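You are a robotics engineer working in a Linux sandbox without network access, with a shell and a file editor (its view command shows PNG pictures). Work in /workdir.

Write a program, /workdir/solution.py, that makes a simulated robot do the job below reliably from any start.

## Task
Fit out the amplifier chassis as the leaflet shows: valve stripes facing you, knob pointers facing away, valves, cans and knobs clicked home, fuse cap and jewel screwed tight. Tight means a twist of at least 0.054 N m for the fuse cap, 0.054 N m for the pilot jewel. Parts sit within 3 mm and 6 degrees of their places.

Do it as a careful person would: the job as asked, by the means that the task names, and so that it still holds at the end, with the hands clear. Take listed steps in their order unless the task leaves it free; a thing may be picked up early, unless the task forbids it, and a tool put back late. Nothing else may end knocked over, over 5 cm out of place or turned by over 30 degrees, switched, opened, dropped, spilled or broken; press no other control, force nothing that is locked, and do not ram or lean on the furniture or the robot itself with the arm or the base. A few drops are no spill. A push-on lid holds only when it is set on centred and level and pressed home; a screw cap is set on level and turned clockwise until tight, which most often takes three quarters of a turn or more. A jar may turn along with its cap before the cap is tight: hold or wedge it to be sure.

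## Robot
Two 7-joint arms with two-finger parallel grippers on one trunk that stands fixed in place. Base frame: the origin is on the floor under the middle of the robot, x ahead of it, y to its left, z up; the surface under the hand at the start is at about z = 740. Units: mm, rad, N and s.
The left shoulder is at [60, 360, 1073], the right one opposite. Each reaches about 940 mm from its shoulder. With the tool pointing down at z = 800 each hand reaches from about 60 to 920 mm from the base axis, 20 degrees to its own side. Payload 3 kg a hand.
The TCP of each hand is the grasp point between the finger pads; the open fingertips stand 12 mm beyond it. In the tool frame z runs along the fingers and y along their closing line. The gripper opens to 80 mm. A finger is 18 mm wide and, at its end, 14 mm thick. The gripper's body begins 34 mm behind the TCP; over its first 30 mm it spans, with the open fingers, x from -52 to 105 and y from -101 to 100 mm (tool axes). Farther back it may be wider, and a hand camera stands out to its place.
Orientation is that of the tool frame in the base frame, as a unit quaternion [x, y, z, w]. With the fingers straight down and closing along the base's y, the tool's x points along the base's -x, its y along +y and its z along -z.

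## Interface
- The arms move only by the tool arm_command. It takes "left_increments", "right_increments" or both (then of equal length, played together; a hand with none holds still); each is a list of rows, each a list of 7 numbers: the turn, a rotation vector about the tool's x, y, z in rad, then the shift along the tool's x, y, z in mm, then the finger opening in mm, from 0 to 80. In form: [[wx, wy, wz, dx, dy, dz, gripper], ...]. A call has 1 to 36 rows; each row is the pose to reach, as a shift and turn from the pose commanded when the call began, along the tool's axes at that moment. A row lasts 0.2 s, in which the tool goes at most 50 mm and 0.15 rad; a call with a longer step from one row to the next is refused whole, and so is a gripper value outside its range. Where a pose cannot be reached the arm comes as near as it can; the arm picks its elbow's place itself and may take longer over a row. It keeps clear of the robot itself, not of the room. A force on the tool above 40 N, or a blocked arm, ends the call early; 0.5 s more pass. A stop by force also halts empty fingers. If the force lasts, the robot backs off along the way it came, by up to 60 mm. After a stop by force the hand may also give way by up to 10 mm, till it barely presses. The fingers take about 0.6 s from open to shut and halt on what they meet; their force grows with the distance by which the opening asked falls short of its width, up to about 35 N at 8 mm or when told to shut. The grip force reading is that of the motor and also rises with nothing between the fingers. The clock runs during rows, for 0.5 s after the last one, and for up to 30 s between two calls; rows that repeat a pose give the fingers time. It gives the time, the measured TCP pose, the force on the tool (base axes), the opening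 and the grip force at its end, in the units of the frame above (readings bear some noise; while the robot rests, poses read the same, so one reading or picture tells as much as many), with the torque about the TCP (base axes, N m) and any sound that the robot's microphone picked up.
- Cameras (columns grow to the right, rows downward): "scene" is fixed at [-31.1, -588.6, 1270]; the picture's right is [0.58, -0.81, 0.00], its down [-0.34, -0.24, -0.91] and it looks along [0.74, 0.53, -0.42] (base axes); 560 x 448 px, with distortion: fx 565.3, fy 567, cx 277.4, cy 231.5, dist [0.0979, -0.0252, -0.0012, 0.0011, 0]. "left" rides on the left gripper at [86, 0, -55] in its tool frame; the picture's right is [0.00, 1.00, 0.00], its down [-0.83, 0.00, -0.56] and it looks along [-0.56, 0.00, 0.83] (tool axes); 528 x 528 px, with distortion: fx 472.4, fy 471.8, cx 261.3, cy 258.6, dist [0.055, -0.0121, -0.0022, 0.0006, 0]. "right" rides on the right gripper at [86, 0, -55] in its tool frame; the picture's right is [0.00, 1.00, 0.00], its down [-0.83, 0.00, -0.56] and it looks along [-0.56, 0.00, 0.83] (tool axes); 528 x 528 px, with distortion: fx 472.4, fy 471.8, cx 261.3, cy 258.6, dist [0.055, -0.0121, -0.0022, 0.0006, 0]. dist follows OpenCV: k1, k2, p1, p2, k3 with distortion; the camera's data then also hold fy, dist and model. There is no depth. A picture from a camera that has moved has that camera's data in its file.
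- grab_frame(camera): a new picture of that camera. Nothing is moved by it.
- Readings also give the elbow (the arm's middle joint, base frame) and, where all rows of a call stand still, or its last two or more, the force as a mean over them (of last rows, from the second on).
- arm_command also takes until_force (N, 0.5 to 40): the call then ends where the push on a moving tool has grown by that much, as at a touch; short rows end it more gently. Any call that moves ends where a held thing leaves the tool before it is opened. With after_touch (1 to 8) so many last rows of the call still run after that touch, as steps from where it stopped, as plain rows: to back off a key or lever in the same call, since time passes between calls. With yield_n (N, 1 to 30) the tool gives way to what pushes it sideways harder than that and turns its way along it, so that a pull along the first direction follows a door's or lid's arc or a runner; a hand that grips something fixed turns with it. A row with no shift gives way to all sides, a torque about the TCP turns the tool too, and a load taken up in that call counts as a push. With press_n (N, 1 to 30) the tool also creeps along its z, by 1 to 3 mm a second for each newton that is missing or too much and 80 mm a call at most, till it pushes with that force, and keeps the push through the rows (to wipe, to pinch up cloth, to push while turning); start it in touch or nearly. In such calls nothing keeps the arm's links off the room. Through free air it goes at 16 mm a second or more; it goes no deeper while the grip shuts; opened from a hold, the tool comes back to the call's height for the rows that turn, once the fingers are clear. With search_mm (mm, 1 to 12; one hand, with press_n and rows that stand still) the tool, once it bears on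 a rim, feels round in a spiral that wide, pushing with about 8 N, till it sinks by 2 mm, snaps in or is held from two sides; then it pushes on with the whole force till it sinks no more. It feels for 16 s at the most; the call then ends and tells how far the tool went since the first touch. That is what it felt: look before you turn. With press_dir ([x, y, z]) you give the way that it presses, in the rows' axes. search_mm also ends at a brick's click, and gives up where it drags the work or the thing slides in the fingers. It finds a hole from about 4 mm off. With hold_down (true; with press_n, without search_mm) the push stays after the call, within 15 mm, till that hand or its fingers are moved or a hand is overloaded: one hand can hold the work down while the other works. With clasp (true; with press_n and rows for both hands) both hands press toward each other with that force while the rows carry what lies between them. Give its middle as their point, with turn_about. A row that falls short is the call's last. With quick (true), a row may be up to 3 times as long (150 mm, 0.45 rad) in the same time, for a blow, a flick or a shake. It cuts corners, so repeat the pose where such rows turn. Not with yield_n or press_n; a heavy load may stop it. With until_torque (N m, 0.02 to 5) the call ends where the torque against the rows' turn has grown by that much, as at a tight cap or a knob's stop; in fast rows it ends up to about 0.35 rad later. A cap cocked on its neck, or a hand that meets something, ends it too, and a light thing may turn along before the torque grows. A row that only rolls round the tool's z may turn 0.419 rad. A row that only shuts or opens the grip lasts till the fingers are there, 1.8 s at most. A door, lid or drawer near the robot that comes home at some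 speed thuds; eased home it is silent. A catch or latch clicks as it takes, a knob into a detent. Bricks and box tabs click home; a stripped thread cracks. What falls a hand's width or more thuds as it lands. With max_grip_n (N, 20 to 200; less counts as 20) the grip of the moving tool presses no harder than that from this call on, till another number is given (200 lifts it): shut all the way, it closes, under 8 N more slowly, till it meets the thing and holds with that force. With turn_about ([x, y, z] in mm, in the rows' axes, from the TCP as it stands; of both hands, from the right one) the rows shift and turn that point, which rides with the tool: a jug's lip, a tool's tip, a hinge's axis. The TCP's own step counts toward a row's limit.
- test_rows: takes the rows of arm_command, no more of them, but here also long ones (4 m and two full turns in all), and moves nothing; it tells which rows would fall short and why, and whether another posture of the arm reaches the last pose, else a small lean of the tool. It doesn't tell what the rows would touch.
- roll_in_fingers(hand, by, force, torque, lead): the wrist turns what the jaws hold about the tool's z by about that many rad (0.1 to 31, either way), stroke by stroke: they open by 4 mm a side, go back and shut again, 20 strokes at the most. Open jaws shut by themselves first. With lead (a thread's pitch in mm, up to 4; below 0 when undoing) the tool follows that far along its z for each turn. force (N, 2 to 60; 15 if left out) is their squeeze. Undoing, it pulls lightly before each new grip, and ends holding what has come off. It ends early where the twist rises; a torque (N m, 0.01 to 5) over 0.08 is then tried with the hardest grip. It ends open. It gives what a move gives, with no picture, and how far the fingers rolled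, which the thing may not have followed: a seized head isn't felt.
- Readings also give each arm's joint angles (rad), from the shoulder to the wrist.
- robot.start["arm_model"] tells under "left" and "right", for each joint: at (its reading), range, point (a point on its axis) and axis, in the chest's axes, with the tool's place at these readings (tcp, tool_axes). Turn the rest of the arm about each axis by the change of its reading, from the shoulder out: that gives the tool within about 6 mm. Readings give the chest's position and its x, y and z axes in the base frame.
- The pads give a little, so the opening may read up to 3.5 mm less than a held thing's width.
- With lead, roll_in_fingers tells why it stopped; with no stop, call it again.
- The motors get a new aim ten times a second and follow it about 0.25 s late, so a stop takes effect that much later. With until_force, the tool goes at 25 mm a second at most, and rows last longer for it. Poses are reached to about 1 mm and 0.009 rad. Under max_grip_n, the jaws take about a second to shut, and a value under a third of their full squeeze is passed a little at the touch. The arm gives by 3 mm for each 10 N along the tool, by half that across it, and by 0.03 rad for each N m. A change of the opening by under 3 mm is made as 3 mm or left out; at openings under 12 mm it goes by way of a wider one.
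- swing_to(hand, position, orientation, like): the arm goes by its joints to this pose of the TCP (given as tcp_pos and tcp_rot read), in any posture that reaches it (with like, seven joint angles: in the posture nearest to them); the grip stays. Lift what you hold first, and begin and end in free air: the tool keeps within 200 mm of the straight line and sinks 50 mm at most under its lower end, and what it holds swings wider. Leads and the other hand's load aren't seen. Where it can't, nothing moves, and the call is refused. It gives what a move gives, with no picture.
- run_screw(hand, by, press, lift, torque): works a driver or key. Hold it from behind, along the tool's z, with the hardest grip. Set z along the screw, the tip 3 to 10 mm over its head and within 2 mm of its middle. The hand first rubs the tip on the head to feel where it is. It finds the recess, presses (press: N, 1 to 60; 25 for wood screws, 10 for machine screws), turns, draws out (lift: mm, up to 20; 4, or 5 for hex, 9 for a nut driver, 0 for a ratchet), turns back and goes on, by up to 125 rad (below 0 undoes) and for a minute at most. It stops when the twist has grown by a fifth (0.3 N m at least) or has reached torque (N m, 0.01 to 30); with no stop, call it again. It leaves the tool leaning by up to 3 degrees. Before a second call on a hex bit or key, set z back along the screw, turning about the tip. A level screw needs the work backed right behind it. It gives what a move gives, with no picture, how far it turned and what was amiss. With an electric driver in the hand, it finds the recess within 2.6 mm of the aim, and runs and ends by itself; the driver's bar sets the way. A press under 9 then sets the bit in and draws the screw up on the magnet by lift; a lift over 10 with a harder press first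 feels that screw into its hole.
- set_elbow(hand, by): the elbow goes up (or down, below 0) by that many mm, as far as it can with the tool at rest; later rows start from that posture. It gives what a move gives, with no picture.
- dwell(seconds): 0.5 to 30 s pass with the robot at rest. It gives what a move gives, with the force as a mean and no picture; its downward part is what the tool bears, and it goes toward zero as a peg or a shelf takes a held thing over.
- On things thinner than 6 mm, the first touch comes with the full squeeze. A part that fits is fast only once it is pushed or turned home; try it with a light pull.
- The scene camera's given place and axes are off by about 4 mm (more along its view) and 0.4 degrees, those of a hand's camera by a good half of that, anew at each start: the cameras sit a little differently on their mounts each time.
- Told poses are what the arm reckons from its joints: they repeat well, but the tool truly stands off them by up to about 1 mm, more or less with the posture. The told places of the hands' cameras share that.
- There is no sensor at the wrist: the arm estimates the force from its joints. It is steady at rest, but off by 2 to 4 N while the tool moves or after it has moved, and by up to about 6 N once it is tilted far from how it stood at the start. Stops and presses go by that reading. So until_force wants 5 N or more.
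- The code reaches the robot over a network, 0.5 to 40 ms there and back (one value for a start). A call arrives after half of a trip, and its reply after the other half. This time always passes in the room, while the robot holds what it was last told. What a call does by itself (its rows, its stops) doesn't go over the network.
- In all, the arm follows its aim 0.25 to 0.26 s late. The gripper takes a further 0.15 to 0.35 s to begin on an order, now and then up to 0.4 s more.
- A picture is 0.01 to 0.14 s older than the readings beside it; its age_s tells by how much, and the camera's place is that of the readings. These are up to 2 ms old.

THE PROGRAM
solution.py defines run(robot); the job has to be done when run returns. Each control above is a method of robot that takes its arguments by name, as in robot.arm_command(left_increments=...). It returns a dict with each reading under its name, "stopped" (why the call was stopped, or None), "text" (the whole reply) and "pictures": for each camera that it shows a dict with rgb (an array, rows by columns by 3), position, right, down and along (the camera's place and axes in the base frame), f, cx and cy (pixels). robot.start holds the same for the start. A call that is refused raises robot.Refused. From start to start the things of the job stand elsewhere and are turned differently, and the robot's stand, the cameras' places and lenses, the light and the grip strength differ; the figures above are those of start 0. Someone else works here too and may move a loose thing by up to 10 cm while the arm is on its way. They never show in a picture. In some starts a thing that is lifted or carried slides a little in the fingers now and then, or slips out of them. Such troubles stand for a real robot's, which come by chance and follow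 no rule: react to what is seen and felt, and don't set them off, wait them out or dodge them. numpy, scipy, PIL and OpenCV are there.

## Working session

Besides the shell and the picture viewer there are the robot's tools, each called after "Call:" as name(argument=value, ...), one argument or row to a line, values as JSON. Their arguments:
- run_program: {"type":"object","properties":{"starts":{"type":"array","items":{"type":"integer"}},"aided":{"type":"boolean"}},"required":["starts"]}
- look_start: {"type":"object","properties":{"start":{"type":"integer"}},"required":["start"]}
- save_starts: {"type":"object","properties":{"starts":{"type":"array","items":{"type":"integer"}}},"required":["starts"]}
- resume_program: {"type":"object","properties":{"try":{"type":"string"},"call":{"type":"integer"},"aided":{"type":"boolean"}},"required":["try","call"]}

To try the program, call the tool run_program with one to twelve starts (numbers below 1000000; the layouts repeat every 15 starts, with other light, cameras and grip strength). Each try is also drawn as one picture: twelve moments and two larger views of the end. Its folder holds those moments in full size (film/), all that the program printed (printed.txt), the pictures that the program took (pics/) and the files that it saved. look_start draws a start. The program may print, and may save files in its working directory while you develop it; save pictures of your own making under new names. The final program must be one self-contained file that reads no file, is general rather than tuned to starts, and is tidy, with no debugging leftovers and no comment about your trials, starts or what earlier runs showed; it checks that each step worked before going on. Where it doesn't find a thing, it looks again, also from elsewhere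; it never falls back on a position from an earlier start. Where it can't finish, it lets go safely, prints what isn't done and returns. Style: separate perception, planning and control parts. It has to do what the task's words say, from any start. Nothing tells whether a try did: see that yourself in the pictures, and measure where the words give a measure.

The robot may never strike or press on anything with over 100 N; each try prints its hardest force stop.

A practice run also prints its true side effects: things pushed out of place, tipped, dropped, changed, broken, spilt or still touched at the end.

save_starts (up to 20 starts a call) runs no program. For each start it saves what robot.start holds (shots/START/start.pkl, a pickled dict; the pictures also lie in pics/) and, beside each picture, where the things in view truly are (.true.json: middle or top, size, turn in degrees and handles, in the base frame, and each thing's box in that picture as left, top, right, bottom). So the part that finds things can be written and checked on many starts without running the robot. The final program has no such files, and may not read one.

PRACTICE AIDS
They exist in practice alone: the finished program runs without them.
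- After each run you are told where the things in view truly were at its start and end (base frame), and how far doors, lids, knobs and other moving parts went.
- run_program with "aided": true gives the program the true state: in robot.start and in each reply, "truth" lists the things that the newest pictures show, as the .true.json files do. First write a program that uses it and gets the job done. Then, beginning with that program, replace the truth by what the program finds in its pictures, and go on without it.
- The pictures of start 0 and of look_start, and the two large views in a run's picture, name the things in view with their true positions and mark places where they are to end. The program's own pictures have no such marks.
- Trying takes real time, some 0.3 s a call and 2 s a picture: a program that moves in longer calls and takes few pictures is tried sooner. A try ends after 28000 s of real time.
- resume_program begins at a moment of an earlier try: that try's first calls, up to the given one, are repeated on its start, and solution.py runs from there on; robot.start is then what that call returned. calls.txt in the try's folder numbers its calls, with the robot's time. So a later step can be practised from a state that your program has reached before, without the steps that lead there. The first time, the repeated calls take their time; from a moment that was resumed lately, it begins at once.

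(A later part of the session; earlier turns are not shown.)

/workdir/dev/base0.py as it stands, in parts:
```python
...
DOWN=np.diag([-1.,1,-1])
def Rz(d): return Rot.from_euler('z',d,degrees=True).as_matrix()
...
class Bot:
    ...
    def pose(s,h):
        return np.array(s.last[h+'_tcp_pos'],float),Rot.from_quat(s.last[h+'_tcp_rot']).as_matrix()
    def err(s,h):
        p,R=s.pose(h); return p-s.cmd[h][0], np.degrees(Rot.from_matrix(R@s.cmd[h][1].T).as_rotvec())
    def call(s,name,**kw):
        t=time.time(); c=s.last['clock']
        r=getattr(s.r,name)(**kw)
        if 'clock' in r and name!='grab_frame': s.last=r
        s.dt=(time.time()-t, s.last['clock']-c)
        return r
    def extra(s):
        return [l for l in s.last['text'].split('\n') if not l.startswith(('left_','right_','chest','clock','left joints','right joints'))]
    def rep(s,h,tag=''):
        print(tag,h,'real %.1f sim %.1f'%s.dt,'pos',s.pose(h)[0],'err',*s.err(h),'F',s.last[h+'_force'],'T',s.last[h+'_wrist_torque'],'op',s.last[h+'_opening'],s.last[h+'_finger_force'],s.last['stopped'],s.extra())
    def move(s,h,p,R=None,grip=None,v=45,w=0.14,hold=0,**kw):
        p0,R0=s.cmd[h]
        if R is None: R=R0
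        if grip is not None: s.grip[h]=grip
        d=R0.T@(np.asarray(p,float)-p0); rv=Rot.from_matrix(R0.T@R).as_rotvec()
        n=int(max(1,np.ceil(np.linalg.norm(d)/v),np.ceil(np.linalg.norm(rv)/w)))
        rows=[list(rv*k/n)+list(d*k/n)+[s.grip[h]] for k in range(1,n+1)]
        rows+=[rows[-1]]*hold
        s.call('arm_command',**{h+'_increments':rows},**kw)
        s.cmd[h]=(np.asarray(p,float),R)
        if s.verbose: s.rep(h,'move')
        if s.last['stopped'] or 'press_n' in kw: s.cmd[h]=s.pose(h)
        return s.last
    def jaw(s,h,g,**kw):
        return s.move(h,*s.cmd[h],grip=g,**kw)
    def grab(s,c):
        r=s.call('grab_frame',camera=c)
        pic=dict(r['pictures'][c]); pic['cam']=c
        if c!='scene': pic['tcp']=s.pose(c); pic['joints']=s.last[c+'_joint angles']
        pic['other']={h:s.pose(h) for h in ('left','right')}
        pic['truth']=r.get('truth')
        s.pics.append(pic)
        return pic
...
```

View /workdir/tmp/a.png

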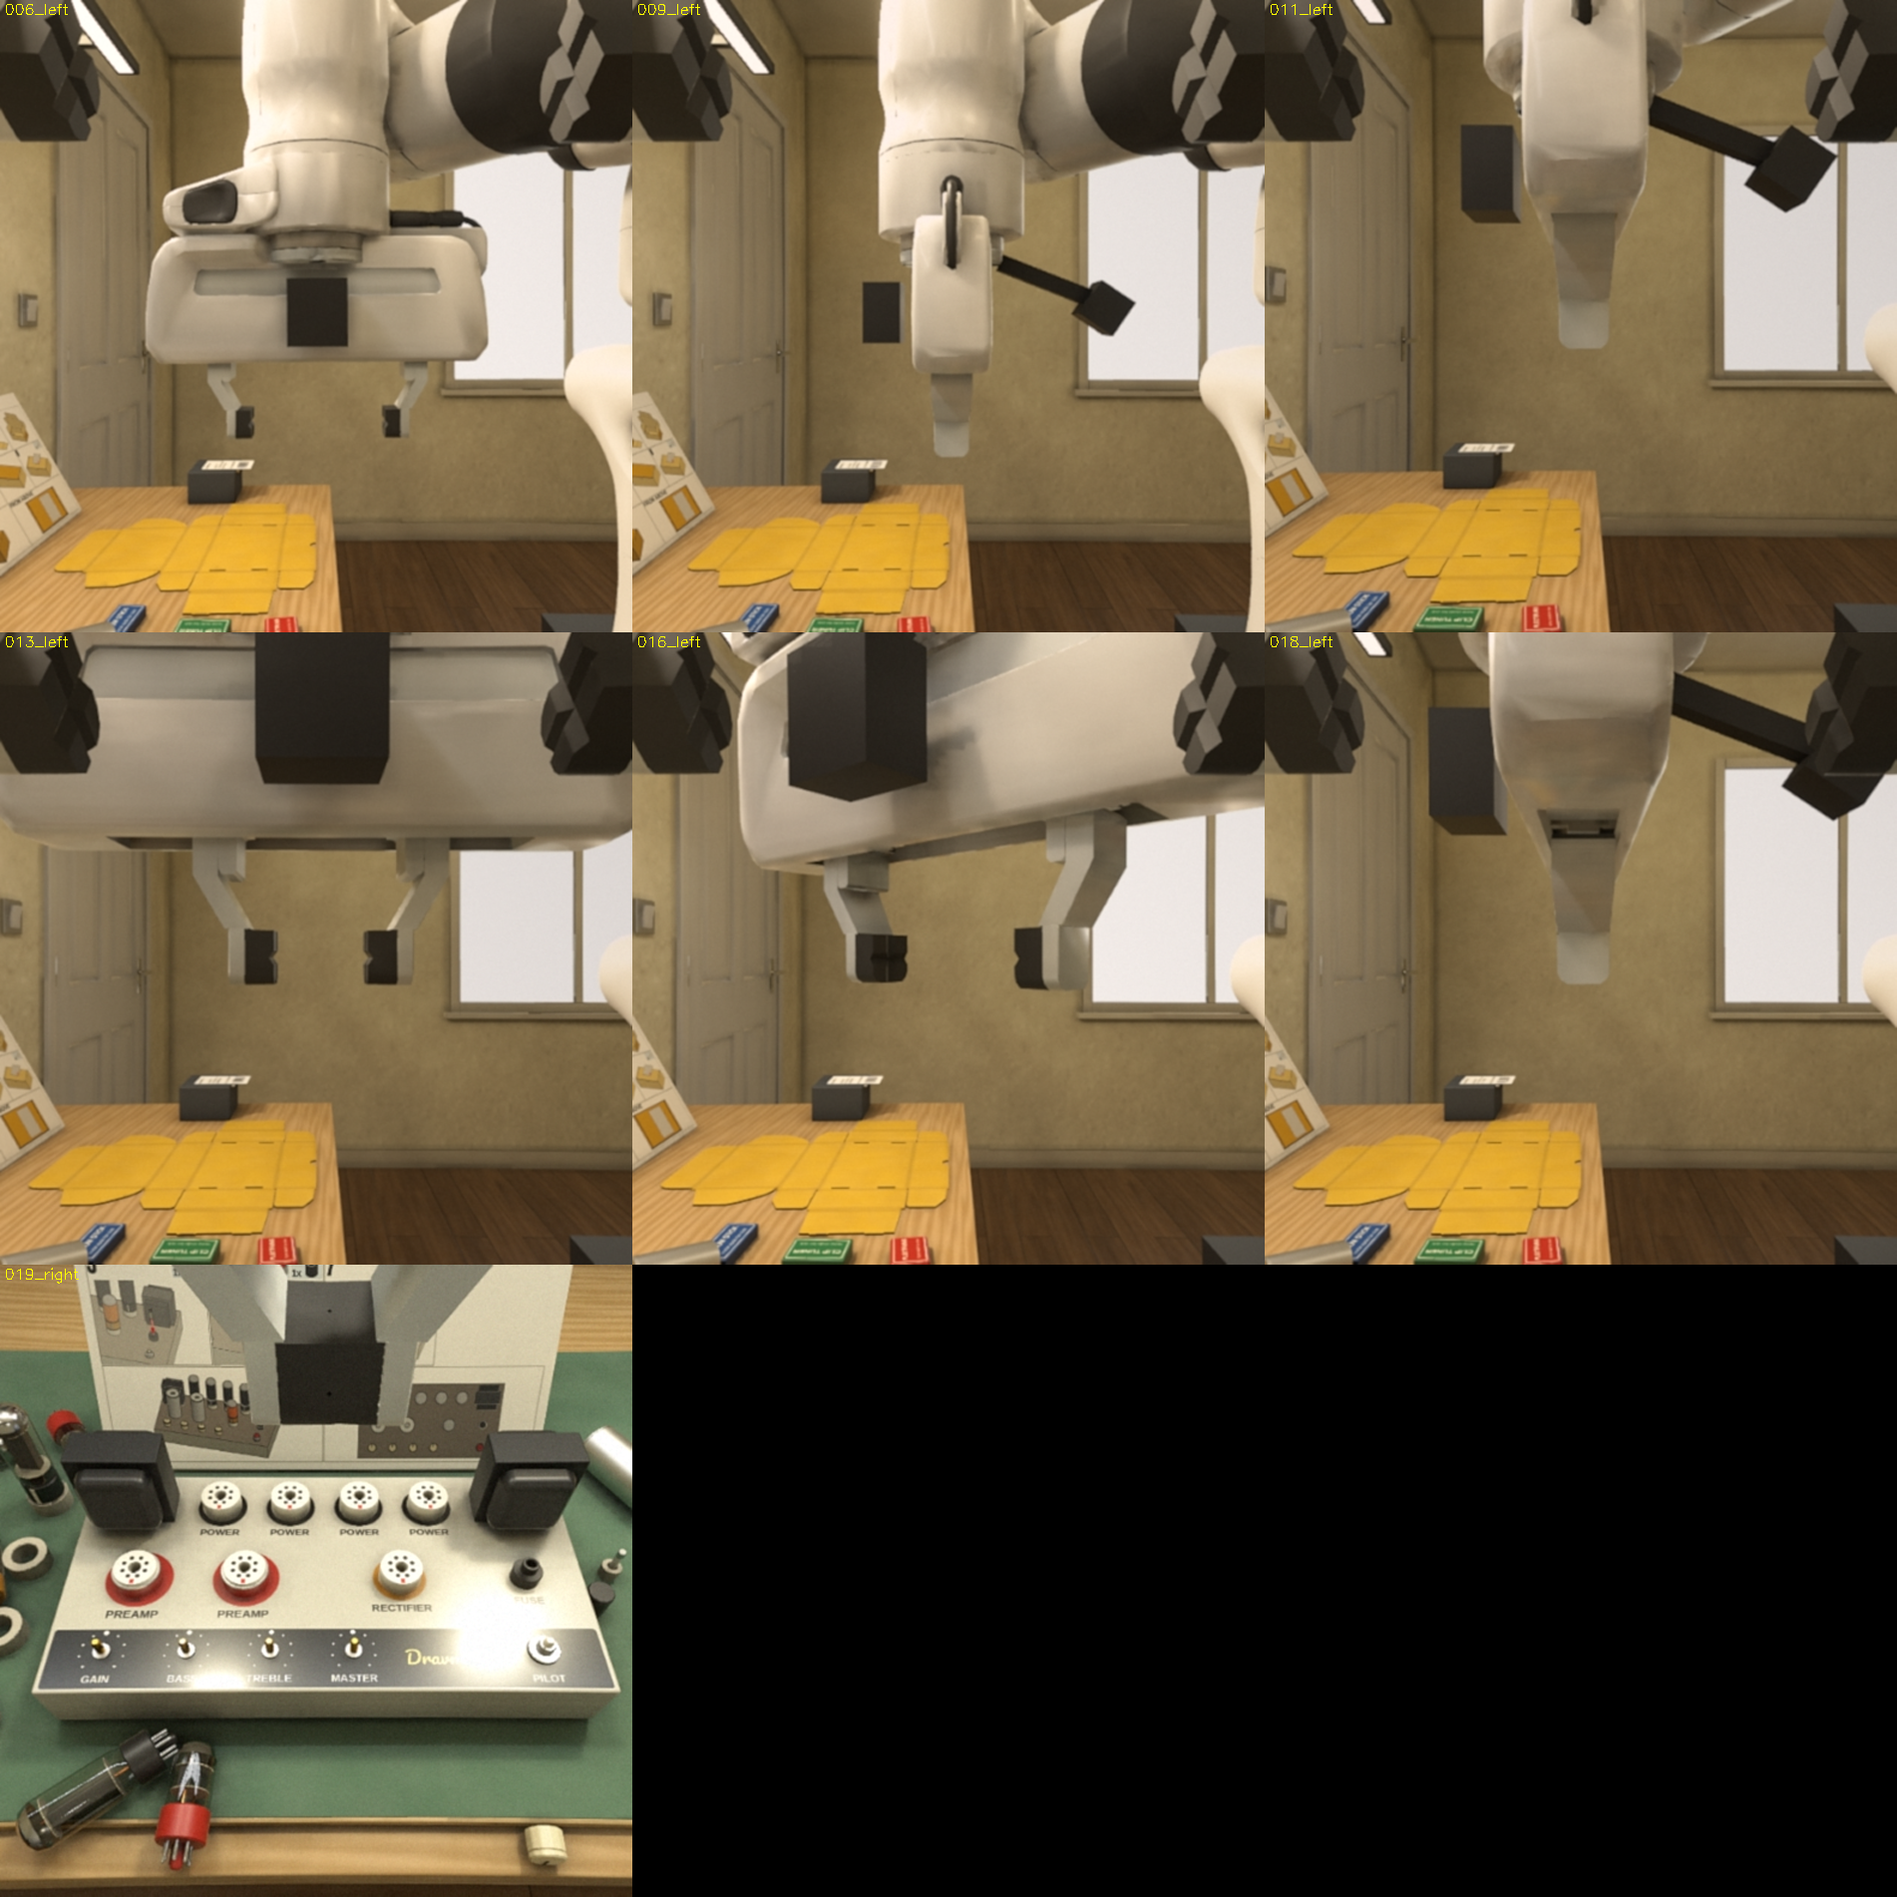

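```bash
cd /workdir
cat > dev/vis.py <<'EOF'
import numpy as np, cv2, json, pickle, glob
from scipy.spatial.transform import Rotation as Rot
np.set_printoptions(precision=2,suppress=True,linewidth=170)
def load(png):
    d=json.load(open(png[:-4]+'.json')); d={k:(np.array(v,float) if isinstance(v,list) else v) for k,v in d.items()}
    d['rgb']=cv2.imread(png)[:,:,::-1].copy(); return d
def camRt(p):
    R=np.c_[p['right'],p['down'],p['along']]; u,_,v=np.linalg.svd(R); return u@v,np.array(p['position'],float)
def proj(p,X,Rt=None):
    R,t=Rt or camRt(p); Y=(np.asarray(X,float)-t)@R
    x=Y[...,0]/Y[...,2]; y=Y[...,1]/Y[...,2]; k1,k2,p1,p2,k3=p['dist']; r=x*x+y*y; g=1+k1*r+k2*r*r
    xd=x*g+2*p1*x*y+p2*(r+2*x*x); yd=y*g+p1*(r+2*y*y)+2*p2*x*y
    return np.stack([p['f']*xd+p['cx'],p['fy']*yd+p['cy']],-1)
def ortho(p,x0,x1,y0,y1,z,s=1,Rt=None):
    xs=np.arange(x1,x0,-1/s); ys=np.arange(y1,y0,-1/s)
    X=np.stack(np.broadcast_arrays(xs[:,None],ys[None,:],z),-1)
    uv=proj(p,X,Rt).astype(np.float32)
    return cv2.remap(p['rgb'],uv[...,0],uv[...,1],cv2.INTER_CUBIC)
def ray(p,uv,Rt=None):
    R,t=Rt or camRt(p)
    K=np.array([[p['f'],0,p['cx']],[0,p['fy'],p['cy']],[0,0,1]])
    n=cv2.undistortPoints(np.array(uv,float).reshape(-1,1,2),K,np.array(p['dist'],float)).reshape(-1,2)
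    d=np.c_[n,np.ones(len(n))]@R.T
    return t,d/np.linalg.norm(d,axis=1)[:,None]
def tri(obs):
    A=np.zeros((3,3));b=np.zeros(3)
    for p,uv in obs:
        t,d=ray(p,uv);M=np.eye(3)-np.outer(d[0],d[0]);A+=M;b+=M@t
    return np.linalg.solve(A,b)
def save(f,rgb): cv2.imwrite(f,np.ascontiguousarray(rgb[:,:,::-1]))
EOF
cat > tmp/t.py <<'EOF'
import sys; sys.path.insert(0,'dev')
from vis import *
P='runs/002_start0/pics/'
a,b,c,d,e=[load(P+n+'_right.png') for n in ('016','018','020','023','025')]
f=load('runs/003_start0/pics/019_right.png')
def u(x,y,col,row): return (527-((x-col*634+0.5)/1.2-0.5),527-((y-row*634+.5)/1.2-0.5))
C=np.array([648,25,0])
pts={'pw1':[(a,u(169,254,0,0)),(c,u(1565,61,2,0)),(f,u(221,1499,0,2))],
'pw2':[(a,u(263,254,0,0)),(c,u(1724,60,2,0)),(f,u(290,1499,0,2))],
'pw3':[(a,u(357,255,0,0)),(b,u(794,163,1,0)),(f,u(360,1499,0,2))],
'pw4':[(a,u(451,255,0,0)),(b,u(956,163,1,0)),(d,u(138,667,0,1)),(f,u(429,1499,0,2))],
'pre1':[(a,u(60,373,0,0)),(c,u(1383,242,2,0)),(f,u(135,1571,0,2))],
'pre2':[(a,u(203,374,0,0)),(c,u(1639,244,2,0)),(f,u(244,1571,0,2))],
'rect':[(a,u(408,375,0,0)),(b,u(870,371,1,0)),(f,u(403,1571,0,2))],
'fuse':[(a,u(577,375,0,0)),(b,u(1164,370,1,0)),(d,u(346,858,0,1)),(f,u(532,1569,0,2))],
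'sh1':[(a,u(19,490,0,0)),(c,u(1303,445,2,0)),(f,u(96,1646,0,2))],
'sh2':[(a,u(127,489,0,0)),(c,u(1513,443,2,0)),(f,u(183,1646,0,2))],
'sh3':[(a,u(235,489,0,0)),(c,u(1719,443,2,0)),(f,u(269,1645,0,2))],
'sh4':[(a,u(343,489,0,0)),(b,u(737,580,1,0)),(f,u(356,1645,0,2))],
'lamp':[(a,u(587,491,0,0)),(b,u(1179,579,1,0)),(d,u(348,1087,0,1))],
'dot4':[(a,u(342,460,0,0)),(b,u(758,518,1,0))],
'dot2':[(a,u(138,459,0,0)),(c,u(1521,399,2,0))],
'fusetop':[(d,u(605,813,0,1)),(e,u(924,860,1,1))],
}
for k,o in pts.items(): print(k,tri(o)-C)
EOF
python3 tmp/t.py
```

```text
pw1 [ 63.27  80.62 818.69]
pw2 [ 63.46  25.03 818.51]
pw3 [ 62.79 -31.03 819.69]
pw4 [ 63.09 -86.64 819.12]
pre1 [ -7.47 136.85 818.6 ]
pre2 [ -8.25  57.17 818.81]
rect [ -8.73 -58.91 819.04]
fuse [  -8.52 -152.32  821.16]
sh1 [-69.76 151.15 819.33]
sh2 [-69.85  94.29 818.35]
sh3 [-70.03  36.67 818.66]
sh4 [-70.32 -21.65 819.23]
lamp [ -70.11 -151.72  819.75]
dot4 [-55.1  -21.76 805.89]
dot2 [-54.68  94.05 804.96]
fusetop [  33.03 -247.27  783.02]
```

```bash
cd /workdir; cat >> dev/base0.py <<'EOF'
import builtins
_log=open('log.txt','w')
def print(*a,**k):
    builtins.print(*a,**k,file=_log,flush=True)
def truth(r,name,near):
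    c=[t for t in r['truth'] if t['name']==name]
    return min(c,key=lambda t:np.linalg.norm(np.array(t['centre'][:2])-near[:2])) if c else None
def tshow(r,name,near):
    t=truth(r,name,np.array(near)); print('   TRUTH',name,t and (t['centre'],t['yaw'],t['tilt'])); return t
EOF
cat dev/base0.py > solution.py; cat >> solution.py <<'EOF'
def valve(b):
    h='left'; C=np.array([648,25,0.])
    b.move('right',[450,-300,1100])
    b.move(h,[764,280,950],Rz(-6)@DOWN,grip=50)
    b.move(h,[764,280,838],v=30); b.grab(h)
    b.jaw(h,0); b.move(h,[764,280,990]); tshow(b.grab(h),'power valve',[764,280])
    S=C+[62,84,0]
    for k,(dx,dy,yaw,search) in enumerate([(0,0,0,0),(0,2,0,0),(0,0,8,0),(2.5,2.5,0,5),(0,0,20,0)]):
        print('TRIAL',dx,dy,yaw,search)
        p=S+[dx,dy,0]
        b.move(h,p+[0,0,935],Rz(yaw)@DOWN)
        b.move(h,p+[0,0,910]); tshow(b.grab(h),'power valve',S)
        if search:
            b.move(h,p+[0,0,910],hold=3,press_n=25,search_mm=search)
        else:
            b.move(h,p+[0,0,880],v=2,until_force=8); tshow(b.last,'power valve',S)
            b.jaw(h,0,hold=12,press_n=25)
        tshow(b.grab(h),'power valve',S)
        q=b.pose(h)[0]
        b.move(h,q+[0,0,8],v=2); tshow(b.last,'power valve',S)
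        b.move(h,q+[0,0,30],v=4); tshow(b.last,'power valve',S)
        if b.last['stopped']: break
    b.jaw(h,45); b.move(h,b.pose(h)[0]+[0,0,70]); tshow(b.grab(h),'power valve',S)
def small(b):
    h='right'; C=np.array([648,25,0.])
    def pick(n,p,z,R,g=40):
        print('PICK',n)
        b.move(h,[*p,930],R,grip=g); b.move(h,[*p,z+25]); b.move(h,[*p,z],v=10); b.jaw(h,0); b.grab(h)
        b.move(h,[*p,930]); tshow(b.grab(h),n,p)
    pick('mains fuse',[681,-220],783,Rz(90)@DOWN,25)
    S=C+[-9.5,-150,0]
    b.move(h,S+[0,0,930],Rz(50)@DOWN); b.move(h,S+[0,0,860]); tshow(b.grab(h),'mains fuse',S)
    b.move(h,S+[0,0,832],v=2,until_force=6); tshow(b.grab(h),'mains fuse',S)
    b.jaw(h,20); b.move(h,S+[0,0,900]); tshow(b.grab(h),'mains fuse',S)
    pick('fuse cap',[646,-196],773,Rz(90)@DOWN)
    b.move(h,S+[0,0,930],Rz(50)@DOWN); b.move(h,S+[0,0,855]); tshow(b.grab(h),'fuse cap',S)
    b.move(h,S+[0,0,825],v=2,until_force=6); tshow(b.grab(h),'fuse cap',S)
    for k in range(6):
        b.move(h,b.cmd[h][0],Rz(-25)@b.cmd[h][1],press_n=5); tshow(b.last,'fuse cap',S)
    b.jaw(h,35); b.move(h,S+[0,0,900]); tshow(b.grab(h),'fuse cap',S)
    pick('pointer knob',[616,-246],767,Rz(0)@DOWN)
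    S=C+[-72,-20,0]
    b.move(h,S+[0,0,930],Rz(-90-145+360)@DOWN); b.move(h,S+[0,0,845]); tshow(b.grab(h),'pointer knob',S)
    b.move(h,S+[0,0,815],v=2,until_force=6); tshow(b.grab(h),'pointer knob',S)
    b.jaw(h,0,hold=10,press_n=20); tshow(b.grab(h),'pointer knob',S)
    b.jaw(h,35); b.move(h,S+[0,0,900]); tshow(b.grab(h),'pointer knob',S)
    pick('pilot jewel',[717,-371],754,Rz(0)@DOWN,32)
    S=C+[-72,-150,0]
    b.move(h,S+[0,0,930],Rz(0)@DOWN); b.move(h,S+[0,0,845]); tshow(b.grab(h),'pilot jewel',S)
    b.move(h,S+[0,0,815],v=2,until_force=6); tshow(b.grab(h),'pilot jewel',S)
    b.call('roll_in_fingers',hand=h,by=12,force=20,torque=0.075,lead=1.0); b.rep(h,'roll'); b.cmd[h]=b.pose(h); b.grip[h]=b.last[h+'_opening']
    b.move(h,S+[0,0,900],grip=35); tshow(b.grab(h),'pilot jewel',S)
def run(robot):
    b=Bot(robot)
    try:
        if abs(robot.start['pictures']['left']['f']-472.4)<0.01: valve(b)
        else: small(b)
    finally: b.save()
EOF
```

```text
(no output)
```

Call:
run_program(
  starts=[0,15],
  aided=true,
)

```text
start 0: the program ran to its end; ended at 60 s after 49 calls; force stops 0; side effects: none; picture: runs/004_start0/film.png
truly, at the start (base frame, mm): amplifier chassis middle [648.0, 25.0, 811.0], turned -90.0 degrees; mains fuse middle [681.0, -220.0, 768.0], turned -90.0 degrees; power valve middle [694.0, 439.0, 756.0], turned 82.0 degrees; power valve middle [802.0, 375.0, 768.0], turned 30.0 degrees; power valve middle [499.0, 173.0, 768.0], turned -144.0 degrees; power valve middle [764.0, 280.0, 807.0], turned -96.0 degrees; preamp valve middle [487.0, 116.0, 768.0], turned 78.0 degrees; preamp valve middle [837.0, 275.0, 767.0], turned -66.0 degrees; rectifier valve middle [673.0, 310.0, 769.0], turned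 -58.0 degrees; screening can middle [786.0, -259.0, 772.0], turned 56.0 degrees; screening can middle [772.0, -370.0, 769.0], turned -90.0 degrees; pointer knob middle [482.0, -277.0, 761.0], turned 154.0 degrees; pointer knob middle [616.0, -246.0, 761.0], turned 145.0 degrees; pointer knob middle [465.0, -117.0, 751.0], turned 86.0 degrees; pointer knob middle [653.0, -319.0, 761.0], turned 179.0 degrees; fuse cap middle [646.0, -196.0, 764.0], turned 97.0 degrees
truly, at the end (base frame, mm): amplifier chassis middle [648.0, 25.0, 811.0], turned -90.0 degrees; mains fuse middle [681.0, -220.0, 768.0], turned -90.0 degrees; power valve middle [694.0, 439.0, 756.0], turned 82.0 degrees; power valve middle [802.0, 375.0, 768.0], turned 30.0 degrees; power valve middle [499.0, 173.0, 768.0], turned -144.0 degrees; power valve middle [783.0, 98.0, 768.0], turned -13.0 degrees; preamp valve middle [487.0, 116.0, 768.0], turned 78.0 degrees; preamp valve middle [837.0, 275.0, 767.0], turned -66.0 degrees; rectifier valve middle [673.0, 310.0, 769.0], turned -58.0 degrees; screening can middle [786.0, -259.0, 772.0], turned 56.0 degrees; screening can middle [772.0, -370.0, 769.0], turned -90.0 degrees; pointer knob middle [482.0, -277.0, 761.0], turned 154.0 degrees; pointer knob middle [616.0, -246.0, 761.0], turned 145.0 degrees; pointer knob middle [465.0, -117.0, 751.0], turned 86.0 degrees; pointer knob middle [653.0, -319.0, 761.0], turned 179.0 degrees; fuse cap middle [646.0, -196.0, 764.0], turned 97.0 degrees

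start 15: the program ran to its end; ended at 70 s after 49 calls; force stops 0; side effects: none; picture: runs/004_start15/film.png
truly, at the start (base frame, mm): amplifier chassis middle [648.0, 25.0, 811.0], turned -90.0 degrees; mains fuse middle [681.0, -220.0, 768.0], turned -90.0 degrees; power valve middle [694.0, 439.0, 756.0], turned 82.0 degrees; power valve middle [802.0, 375.0, 768.0], turned 30.0 degrees; power valve middle [499.0, 173.0, 768.0], turned -144.0 degrees; power valve middle [764.0, 280.0, 807.0], turned -96.0 degrees; preamp valve middle [487.0, 116.0, 768.0], turned 78.0 degrees; preamp valve middle [837.0, 275.0, 767.0], turned -66.0 degrees; rectifier valve middle [673.0, 310.0, 769.0], turned -58.0 degrees; screening can middle [786.0, -259.0, 772.0], turned 56.0 degrees; screening can middle [772.0, -370.0, 769.0], turned -90.0 degrees; pointer knob middle [482.0, -277.0, 761.0], turned 154.0 degrees; pointer knob middle [616.0, -246.0, 761.0], turned 145.0 degrees; pointer knob middle [465.0, -117.0, 751.0], turned 86.0 degrees; pointer knob middle [653.0, -319.0, 761.0], turned 179.0 degrees; fuse cap middle [646.0, -196.0, 764.0], turned 97.0 degrees
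truly, at the end (base frame, mm): amplifier chassis middle [648.0, 25.0, 811.0], turned -90.0 degrees; mains fuse middle [681.0, -220.0, 768.0], turned -90.0 degrees; power valve middle [694.0, 439.0, 756.0], turned 82.0 degrees; power valve middle [802.0, 375.0, 768.0], turned 30.0 degrees; power valve middle [499.0, 173.0, 768.0], turned -144.0 degrees; power valve middle [770.0, 121.0, 799.0], turned -67.0 degrees; preamp valve middle [487.0, 116.0, 768.0], turned 78.0 degrees; preamp valve middle [837.0, 275.0, 767.0], turned -66.0 degrees; rectifier valve middle [673.0, 310.0, 769.0], turned -58.0 degrees; screening can middle [786.0, -259.0, 772.0], turned 56.0 degrees; screening can middle [772.0, -370.0, 769.0], turned -90.0 degrees; pointer knob middle [482.0, -277.0, 761.0], turned 154.0 degrees; pointer knob middle [616.0, -246.0, 761.0], turned 145.0 degrees; pointer knob middle [465.0, -117.0, 751.0], turned 86.0 degrees; pointer knob middle [653.0, -319.0, 761.0], turned 179.0 degrees; fuse cap middle [646.0, -196.0, 764.0], turned 97.0 degrees
```

```bash
cd /workdir; cat runs/004_start0/log.txt | sed 's/err \[[^]]*\] \[[^]]*\]//; s/move left //'
```

```text
move right real 1.0 sim 1.3 pos [ 449.9 -300.1 1099.6]  F [-0.7, 0.7, -1.3] T [0.16, -0.02, -0.15] op 80.2 0.0 None []
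real 2.0 sim 2.1 pos [763.8 279.8 949.3]  F [1.0, -1.7, -0.8] T [0.1, 0.19, 0.07] op 50.2 0.1 None []
real 1.1 sim 1.3 pos [764.  279.8 838.6]  F [1.7, -0.6, 1.2] T [0.08, 0.33, 0.2] op 50.2 0.2 None []
real 1.5 sim 1.6 pos [763.7 279.8 837.9]  F [1.7, -0.7, 1.0] T [0.09, 0.33, 0.23] op 32.3 35.4 None []
real 2.6 sim 1.3 pos [763.7 280.4 989.7]  F [1.6, -0.2, -0.5] T [-0.12, 0.33, -0.07] op 32.3 35.1 None []
   TRUTH power valve ([764.0, 281.0, 959.0], -96.0, 0)
TRIAL 0 0 0 0
real 2.7 sim 1.5 pos [709.8 108.3 935.3]  F [1.4, 2.0, 0.8] T [-0.3, 0.17, -0.04] op 32.3 35.2 None []
real 1.3 sim 0.7 pos [709.5 109.  910.1]  F [-0.2, -1.4, 0.6] T [0.03, 0.01, 0.06] op 32.3 34.9 None []
   TRUTH power valve ([710.0, 109.0, 879.0], -90.0, 0)
real 5.1 sim 2.8 pos [711.2 108.6 894.6]  F [3.3, -1.5, -0.4] T [-0.11, 0.15, 0.32] op 32.3 35.4 stopped in row 11 (left hand): the force on the tool changed by as much as was asked; the commanded pose now lies on the row's line, as far along as the tool got ["stopped in row 11 (left hand): the force on the tool changed by as much as was asked; the commanded pose now lies on the row's line, as far along as the tool got"]
   TRUTH power valve ([712.0, 109.0, 864.0], -90.0, 1)
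real 6.9 sim 3.1 pos [711.7 108.9 888.6]  F [-2.6, 3.7, 23.6] T [-0.16, 0.27, 0.41] op 32.3 35.0 None ['heard: snap']
   TRUTH power valve ([712.0, 109.0, 858.0], -90.0, 0)
real 3.3 sim 1.5 pos [711.6 108.9 888.6]  F [2.0, 1.7, 11.3] T [-0.24, 0.05, 0.41] op 32.3 35.0 None []
   TRUTH power valve ([712.0, 109.0, 858.0], -90.0, 0)
real 2.5 sim 1.7 pos [710.2 108.8 904. ]  F [1.9, -0.1, -0.4] T [-0.01, 0.29, -0.13] op 32.3 35.0 None ['heard: pop']
   TRUTH power valve ([711.0, 109.0, 873.0], -90.0, 1)
TRIAL 0 2 0 0
real 1.8 sim 0.7 pos [708.4 111.2 920.2]  F [0.3, 0.0, 0.0] T [0.02, 0.0, 0.08] op 32.3 35.2 None []
real 0.9 sim 0.7 pos [709.5 110.9 901.7]  F [1.9, 0.2, 11.8] T [0.13, 0.31, 0.23] op 32.3 35.2 None []
   TRUTH power valve ([709.0, 111.0, 872.0], -91.0, 0)
real 2.7 sim 1.3 pos [709.6 110.7 901.7]  F [2.2, 0.0, 1.6] T [0.03, 0.27, 0.16] op 32.3 35.1 stopped in row 4 (left hand): the force on the tool changed by as much as was asked; the commanded pose now lies on the row's line, as far along as the tool got ["stopped in row 4 (left hand): the force on the tool changed by as much as was asked; the commanded pose now lies on the row's line, as far along as the tool got"]
   TRUTH power valve ([709.0, 111.0, 872.0], -91.0, 1)
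real 4.6 sim 3.1 pos [710.7 110.1 901.4]  F [-0.3, 0.3, 26.0] T [0.23, 0.42, 0.16] op 32.3 35.4 None []
   TRUTH power valve ([710.0, 110.0, 872.0], -91.0, 1)
real 2.6 sim 1.6 pos [710.5 110.3 901.4]  F [3.0, -1.1, 12.6] T [0.08, 0.09, 0.14] op 32.3 34.7 None []
   TRUTH power valve ([710.0, 110.0, 872.0], -91.0, 1)
real 2.8 sim 1.7 pos [709.1 110.5 916.7]  F [2.1, -0.3, -0.4] T [-0.12, 0.18, -0.05] op 32.3 35.3 None []
   TRUTH power valve ([709.0, 111.0, 887.0], -91.0, 1)
TRIAL 0 0 8 0
real 1.5 sim 0.9 pos [707.8 109.7 920.1]  F [1.6, -0.5, -0.9] T [-0.06, 0.26, 0.0] op 32.3 35.2 None []
real 1.1 sim 0.7 pos [708.7 109.6 900.3]  F [0.4, -0.1, 11.1] T [0.03, 0.24, 0.1] op 32.3 34.8 None []
   TRUTH power valve ([708.0, 110.0, 872.0], -82.0, 2)
real 1.7 sim 1.3 pos [708.8 109.2 900.3]  F [1.2, 0.1, 2.4] T [-0.09, 0.26, 0.01] op 32.3 35.0 stopped in row 4 (left hand): the force on the tool changed by as much as was asked; the commanded pose now lies on the row's line, as far along as the tool got ["stopped in row 4 (left hand): the force on the tool changed by as much as was asked; the commanded pose now lies on the row's line, as far along as the tool got"]
   TRUTH power valve ([708.0, 110.0, 872.0], -82.0, 2)
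real 5.4 sim 3.1 pos [710.2 109.  900.1]  F [-1.1, 0.6, 25.4] T [0.14, 0.39, 0.02] op 32.3 34.5 None []
   TRUTH power valve ([709.0, 110.0, 872.0], -82.0, 2)
real 2.5 sim 1.3 pos [710.1 109.3 900.1]  F [1.5, -1.9, 12.5] T [0.0, 0.1, 0.0] op 32.3 35.2 None []
   TRUTH power valve ([709.0, 110.0, 872.0], -82.0, 2)
real 2.3 sim 1.7 pos [708.2 109.6 916.1]  F [-0.1, 0.1, -0.8] T [0.08, 0.16, -0.08] op 32.3 34.8 None []
   TRUTH power valve ([707.0, 110.0, 888.0], -82.0, 3)
TRIAL 2.5 2.5 0 5
real 2.1 sim 0.9 pos [710.1 112.3 920.8]  F [1.5, 0.2, -0.6] T [-0.02, 0.11, -0.11] op 32.3 35.7 None []
real 1.1 sim 0.7 pos [711.  112.1 899.3]  F [-0.3, 0.9, 8.2] T [-0.05, 0.2, 0.18] op 32.3 35.1 None []
   TRUTH power valve ([710.0, 112.0, 872.0], -90.0, 2)
real 11.0 sim 5.9 pos [713.3 109.6 885.5]  F [1.3, -0.6, 4.2] T [0.06, 0.11, 0.24] op 32.3 35.2 stopped in row 4 (left hand): it sank and bears again, or is held from two sides; the commanded pose is now the measured one ['the left tool went since the first touch: [2.3, -2.4, -13.7]', 'heard: snap', 'stopped in row 4 (left hand): it sank and bears again, or is held from two sides; the commanded pose is now the measured one']
   TRUTH power valve ([713.0, 110.0, 858.0], -90.0, 1)
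real 3.5 sim 1.7 pos [713.7 109.6 894.8]  F [0.3, 0.1, 0.8] T [0.02, 0.2, -0.17] op 32.3 34.8 None []
   TRUTH power valve ([713.0, 110.0, 868.0], -90.0, 2)
real 2.5 sim 1.7 pos [714.  109.8 915.2]  F [1.8, -0.1, -1.8] T [-0.09, 0.31, -0.21] op 32.3 35.3 None ['heard: pop']
   TRUTH power valve ([713.0, 110.0, 888.0], -90.0, 1)
TRIAL 0 0 20 0
real 1.3 sim 1.1 pos [710.8 109.2 934.7]  F [0.4, -1.6, -1.1] T [0.02, 0.07, -0.1] op 32.3 35.2 None []
real 0.9 sim 0.7 pos [711.1 109.3 909.8]  F [-0.1, 0.9, 0.3] T [-0.28, -0.02, 0.15] op 32.3 34.1 None []
   TRUTH power valve ([710.0, 109.0, 883.0], -71.0, 2)
real 3.9 sim 2.3 pos [711.9 109.1 899. ]  F [2.5, 0.6, 1.1] T [-0.24, 0.23, 0.25] op 32.3 34.9 stopped in row 9 (left hand): the force on the tool changed by as much as was asked; the commanded pose now lies on the row's line, as far along as the tool got ["stopped in row 9 (left hand): the force on the tool changed by as much as was asked; the commanded pose now lies on the row's line, as far along as the tool got"]
   TRUTH power valve ([711.0, 109.0, 872.0], -70.0, 2)
real 6.2 sim 3.1 pos [713.6 108.9 898.8]  F [1.7, 2.1, 24.8] T [-0.22, 0.47, 0.13] op 32.3 35.6 None []
   TRUTH power valve ([712.0, 109.0, 872.0], -70.0, 3)
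real 2.1 sim 1.3 pos [712.9 108.9 898.9]  F [5.2, 0.3, 11.4] T [-0.32, 0.1, 0.16] op 32.3 34.6 None []
   TRUTH power valve ([712.0, 109.0, 872.0], -70.0, 3)
real 2.2 sim 1.7 pos [710.7 109.1 914.1]  F [2.4, -1.2, -1.8] T [-0.05, 0.4, -0.01] op 32.3 35.1 None []
   TRUTH power valve ([709.0, 109.0, 887.0], -70.0, 3)
real 1.3 sim 1.1 pos [710.6 109.1 914.2]  F [2.6, -1.3, -1.0] T [-0.04, 0.42, -0.01] op 45.2 0.1 None []
real 1.2 sim 0.9 pos [707.7 109.1 969. ]  F [1.0, -0.8, -1.4] T [0.06, 0.14, 0.05] op 45.2 0.0 None []
   TRUTH power valve ([783.0, 98.0, 768.0], -13.0, 90)
```

```bash
cd /workdir; cat runs/004_start15/log.txt | grep -E "TRIAL|TRUTH|heard" | sed 's/err \[[^]]*\] \[[^]]*\]//; s/move left //' | cut -c1-150; python3 - <<'EOF'
import re
s=open('solution.py').read()
s=s.replace("if abs(robot.start['pictures']['left']['f']-472.4)<0.01: valve(b)\n        else: small(b)","print('wall',time.time()); small(b); print('wall',time.time())")
old="""        if s.verbose: s.rep(h,'move')
        if s.last['stopped'] or 'press_n' in kw: s.cmd[h]=s.pose(h)"""
new="""        if s.verbose: s.rep(h,'move')
        if s.last['stopped']: s.cmd[h]=s.pose(h)
        elif 'press_n' in kw: s.cmd[h]=(s.pose(h)[0]-[0,0,0.3*s.last[h+'_force'][2]],R)
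        elif np.linalg.norm(s.last[h+'_force'])<4 and np.linalg.norm(s.err(h)[0])>1.2: s.cmd[h]=s.pose(h)"""
for f in ('solution.py','dev/base0.py'):
    t=s if f=='solution.py' else open(f).read()
    t=t.replace(old,new).replace("s.last['stopped'],s.extra())","[e[:110] for e in s.extra()])")
    t=t.replace("C+[-9.5,-150,0]","C+[-8,-150,0]").replace("C+[-72,","C+[-70,")
    open(f,'w').write(t)
EOF
(top -b -d 20 -n 6 | grep -A8 "PID USER" > tmp/top.txt &)
```

```text
   TRUTH power valve ([763.0, 280.0, 958.0], -96.0, 1)
TRIAL 0 0 0 0
   TRUTH power valve ([710.0, 109.0, 879.0], -90.0, 1)
   TRUTH power valve ([711.0, 109.0, 869.0], -90.0, 1)
real 7.1 sim 3.1 pos [712.4 109.2 888.6]  F [0.1, 3.9, 24.0] T [0.0, 0.39, 0.03] op 32.4 33.2 None ['heard: snap']
   TRUTH power valve ([712.0, 109.0, 858.0], -90.0, 0)
   TRUTH power valve ([712.0, 109.0, 858.0], -90.0, 0)
real 2.9 sim 1.7 pos [710.2 108.7 904. ]  F [1.9, 0.6, 0.3] T [-0.1, 0.27, -0.06] op 32.4 33.4 None ['heard: pop']
   TRUTH power valve ([710.0, 109.0, 873.0], -90.0, 2)
TRIAL 0 2 0 0
   TRUTH power valve ([709.0, 110.0, 872.0], -90.0, 0)
   TRUTH power valve ([708.0, 110.0, 872.0], -90.0, 0)
   TRUTH power valve ([709.0, 110.0, 872.0], -90.0, 1)
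   TRUTH power valve ([709.0, 110.0, 872.0], -90.0, 1)
   TRUTH power valve ([707.0, 110.0, 886.0], -90.0, 1)
TRIAL 0 0 8 0
   TRUTH power valve ([707.0, 109.0, 872.0], -82.0, 2)
   TRUTH power valve ([707.0, 109.0, 872.0], -82.0, 2)
   TRUTH power valve ([708.0, 109.0, 872.0], -82.0, 2)
   TRUTH power valve ([708.0, 109.0, 872.0], -82.0, 2)
   TRUTH power valve ([705.0, 109.0, 887.0], -82.0, 3)
TRIAL 2.5 2.5 0 5
   TRUTH power valve ([709.0, 112.0, 872.0], -90.0, 3)
   TRUTH power valve ([701.0, 111.0, 870.0], -91.0, 10)
   TRUTH power valve ([699.0, 112.0, 873.0], -91.0, 10)
   TRUTH power valve ([699.0, 112.0, 895.0], -91.0, 10)
TRIAL 0 0 20 0
   TRUTH power valve ([704.0, 108.0, 878.0], -71.0, 9)
   TRUTH power valve ([705.0, 108.0, 872.0], -71.0, 9)
   TRUTH power valve ([706.0, 108.0, 872.0], -71.0, 10)
   TRUTH power valve ([706.0, 108.0, 872.0], -71.0, 10)
   TRUTH power valve ([704.0, 108.0, 887.0], -71.0, 11)
   TRUTH power valve ([770.0, 121.0, 799.0], -67.0, 142)
```

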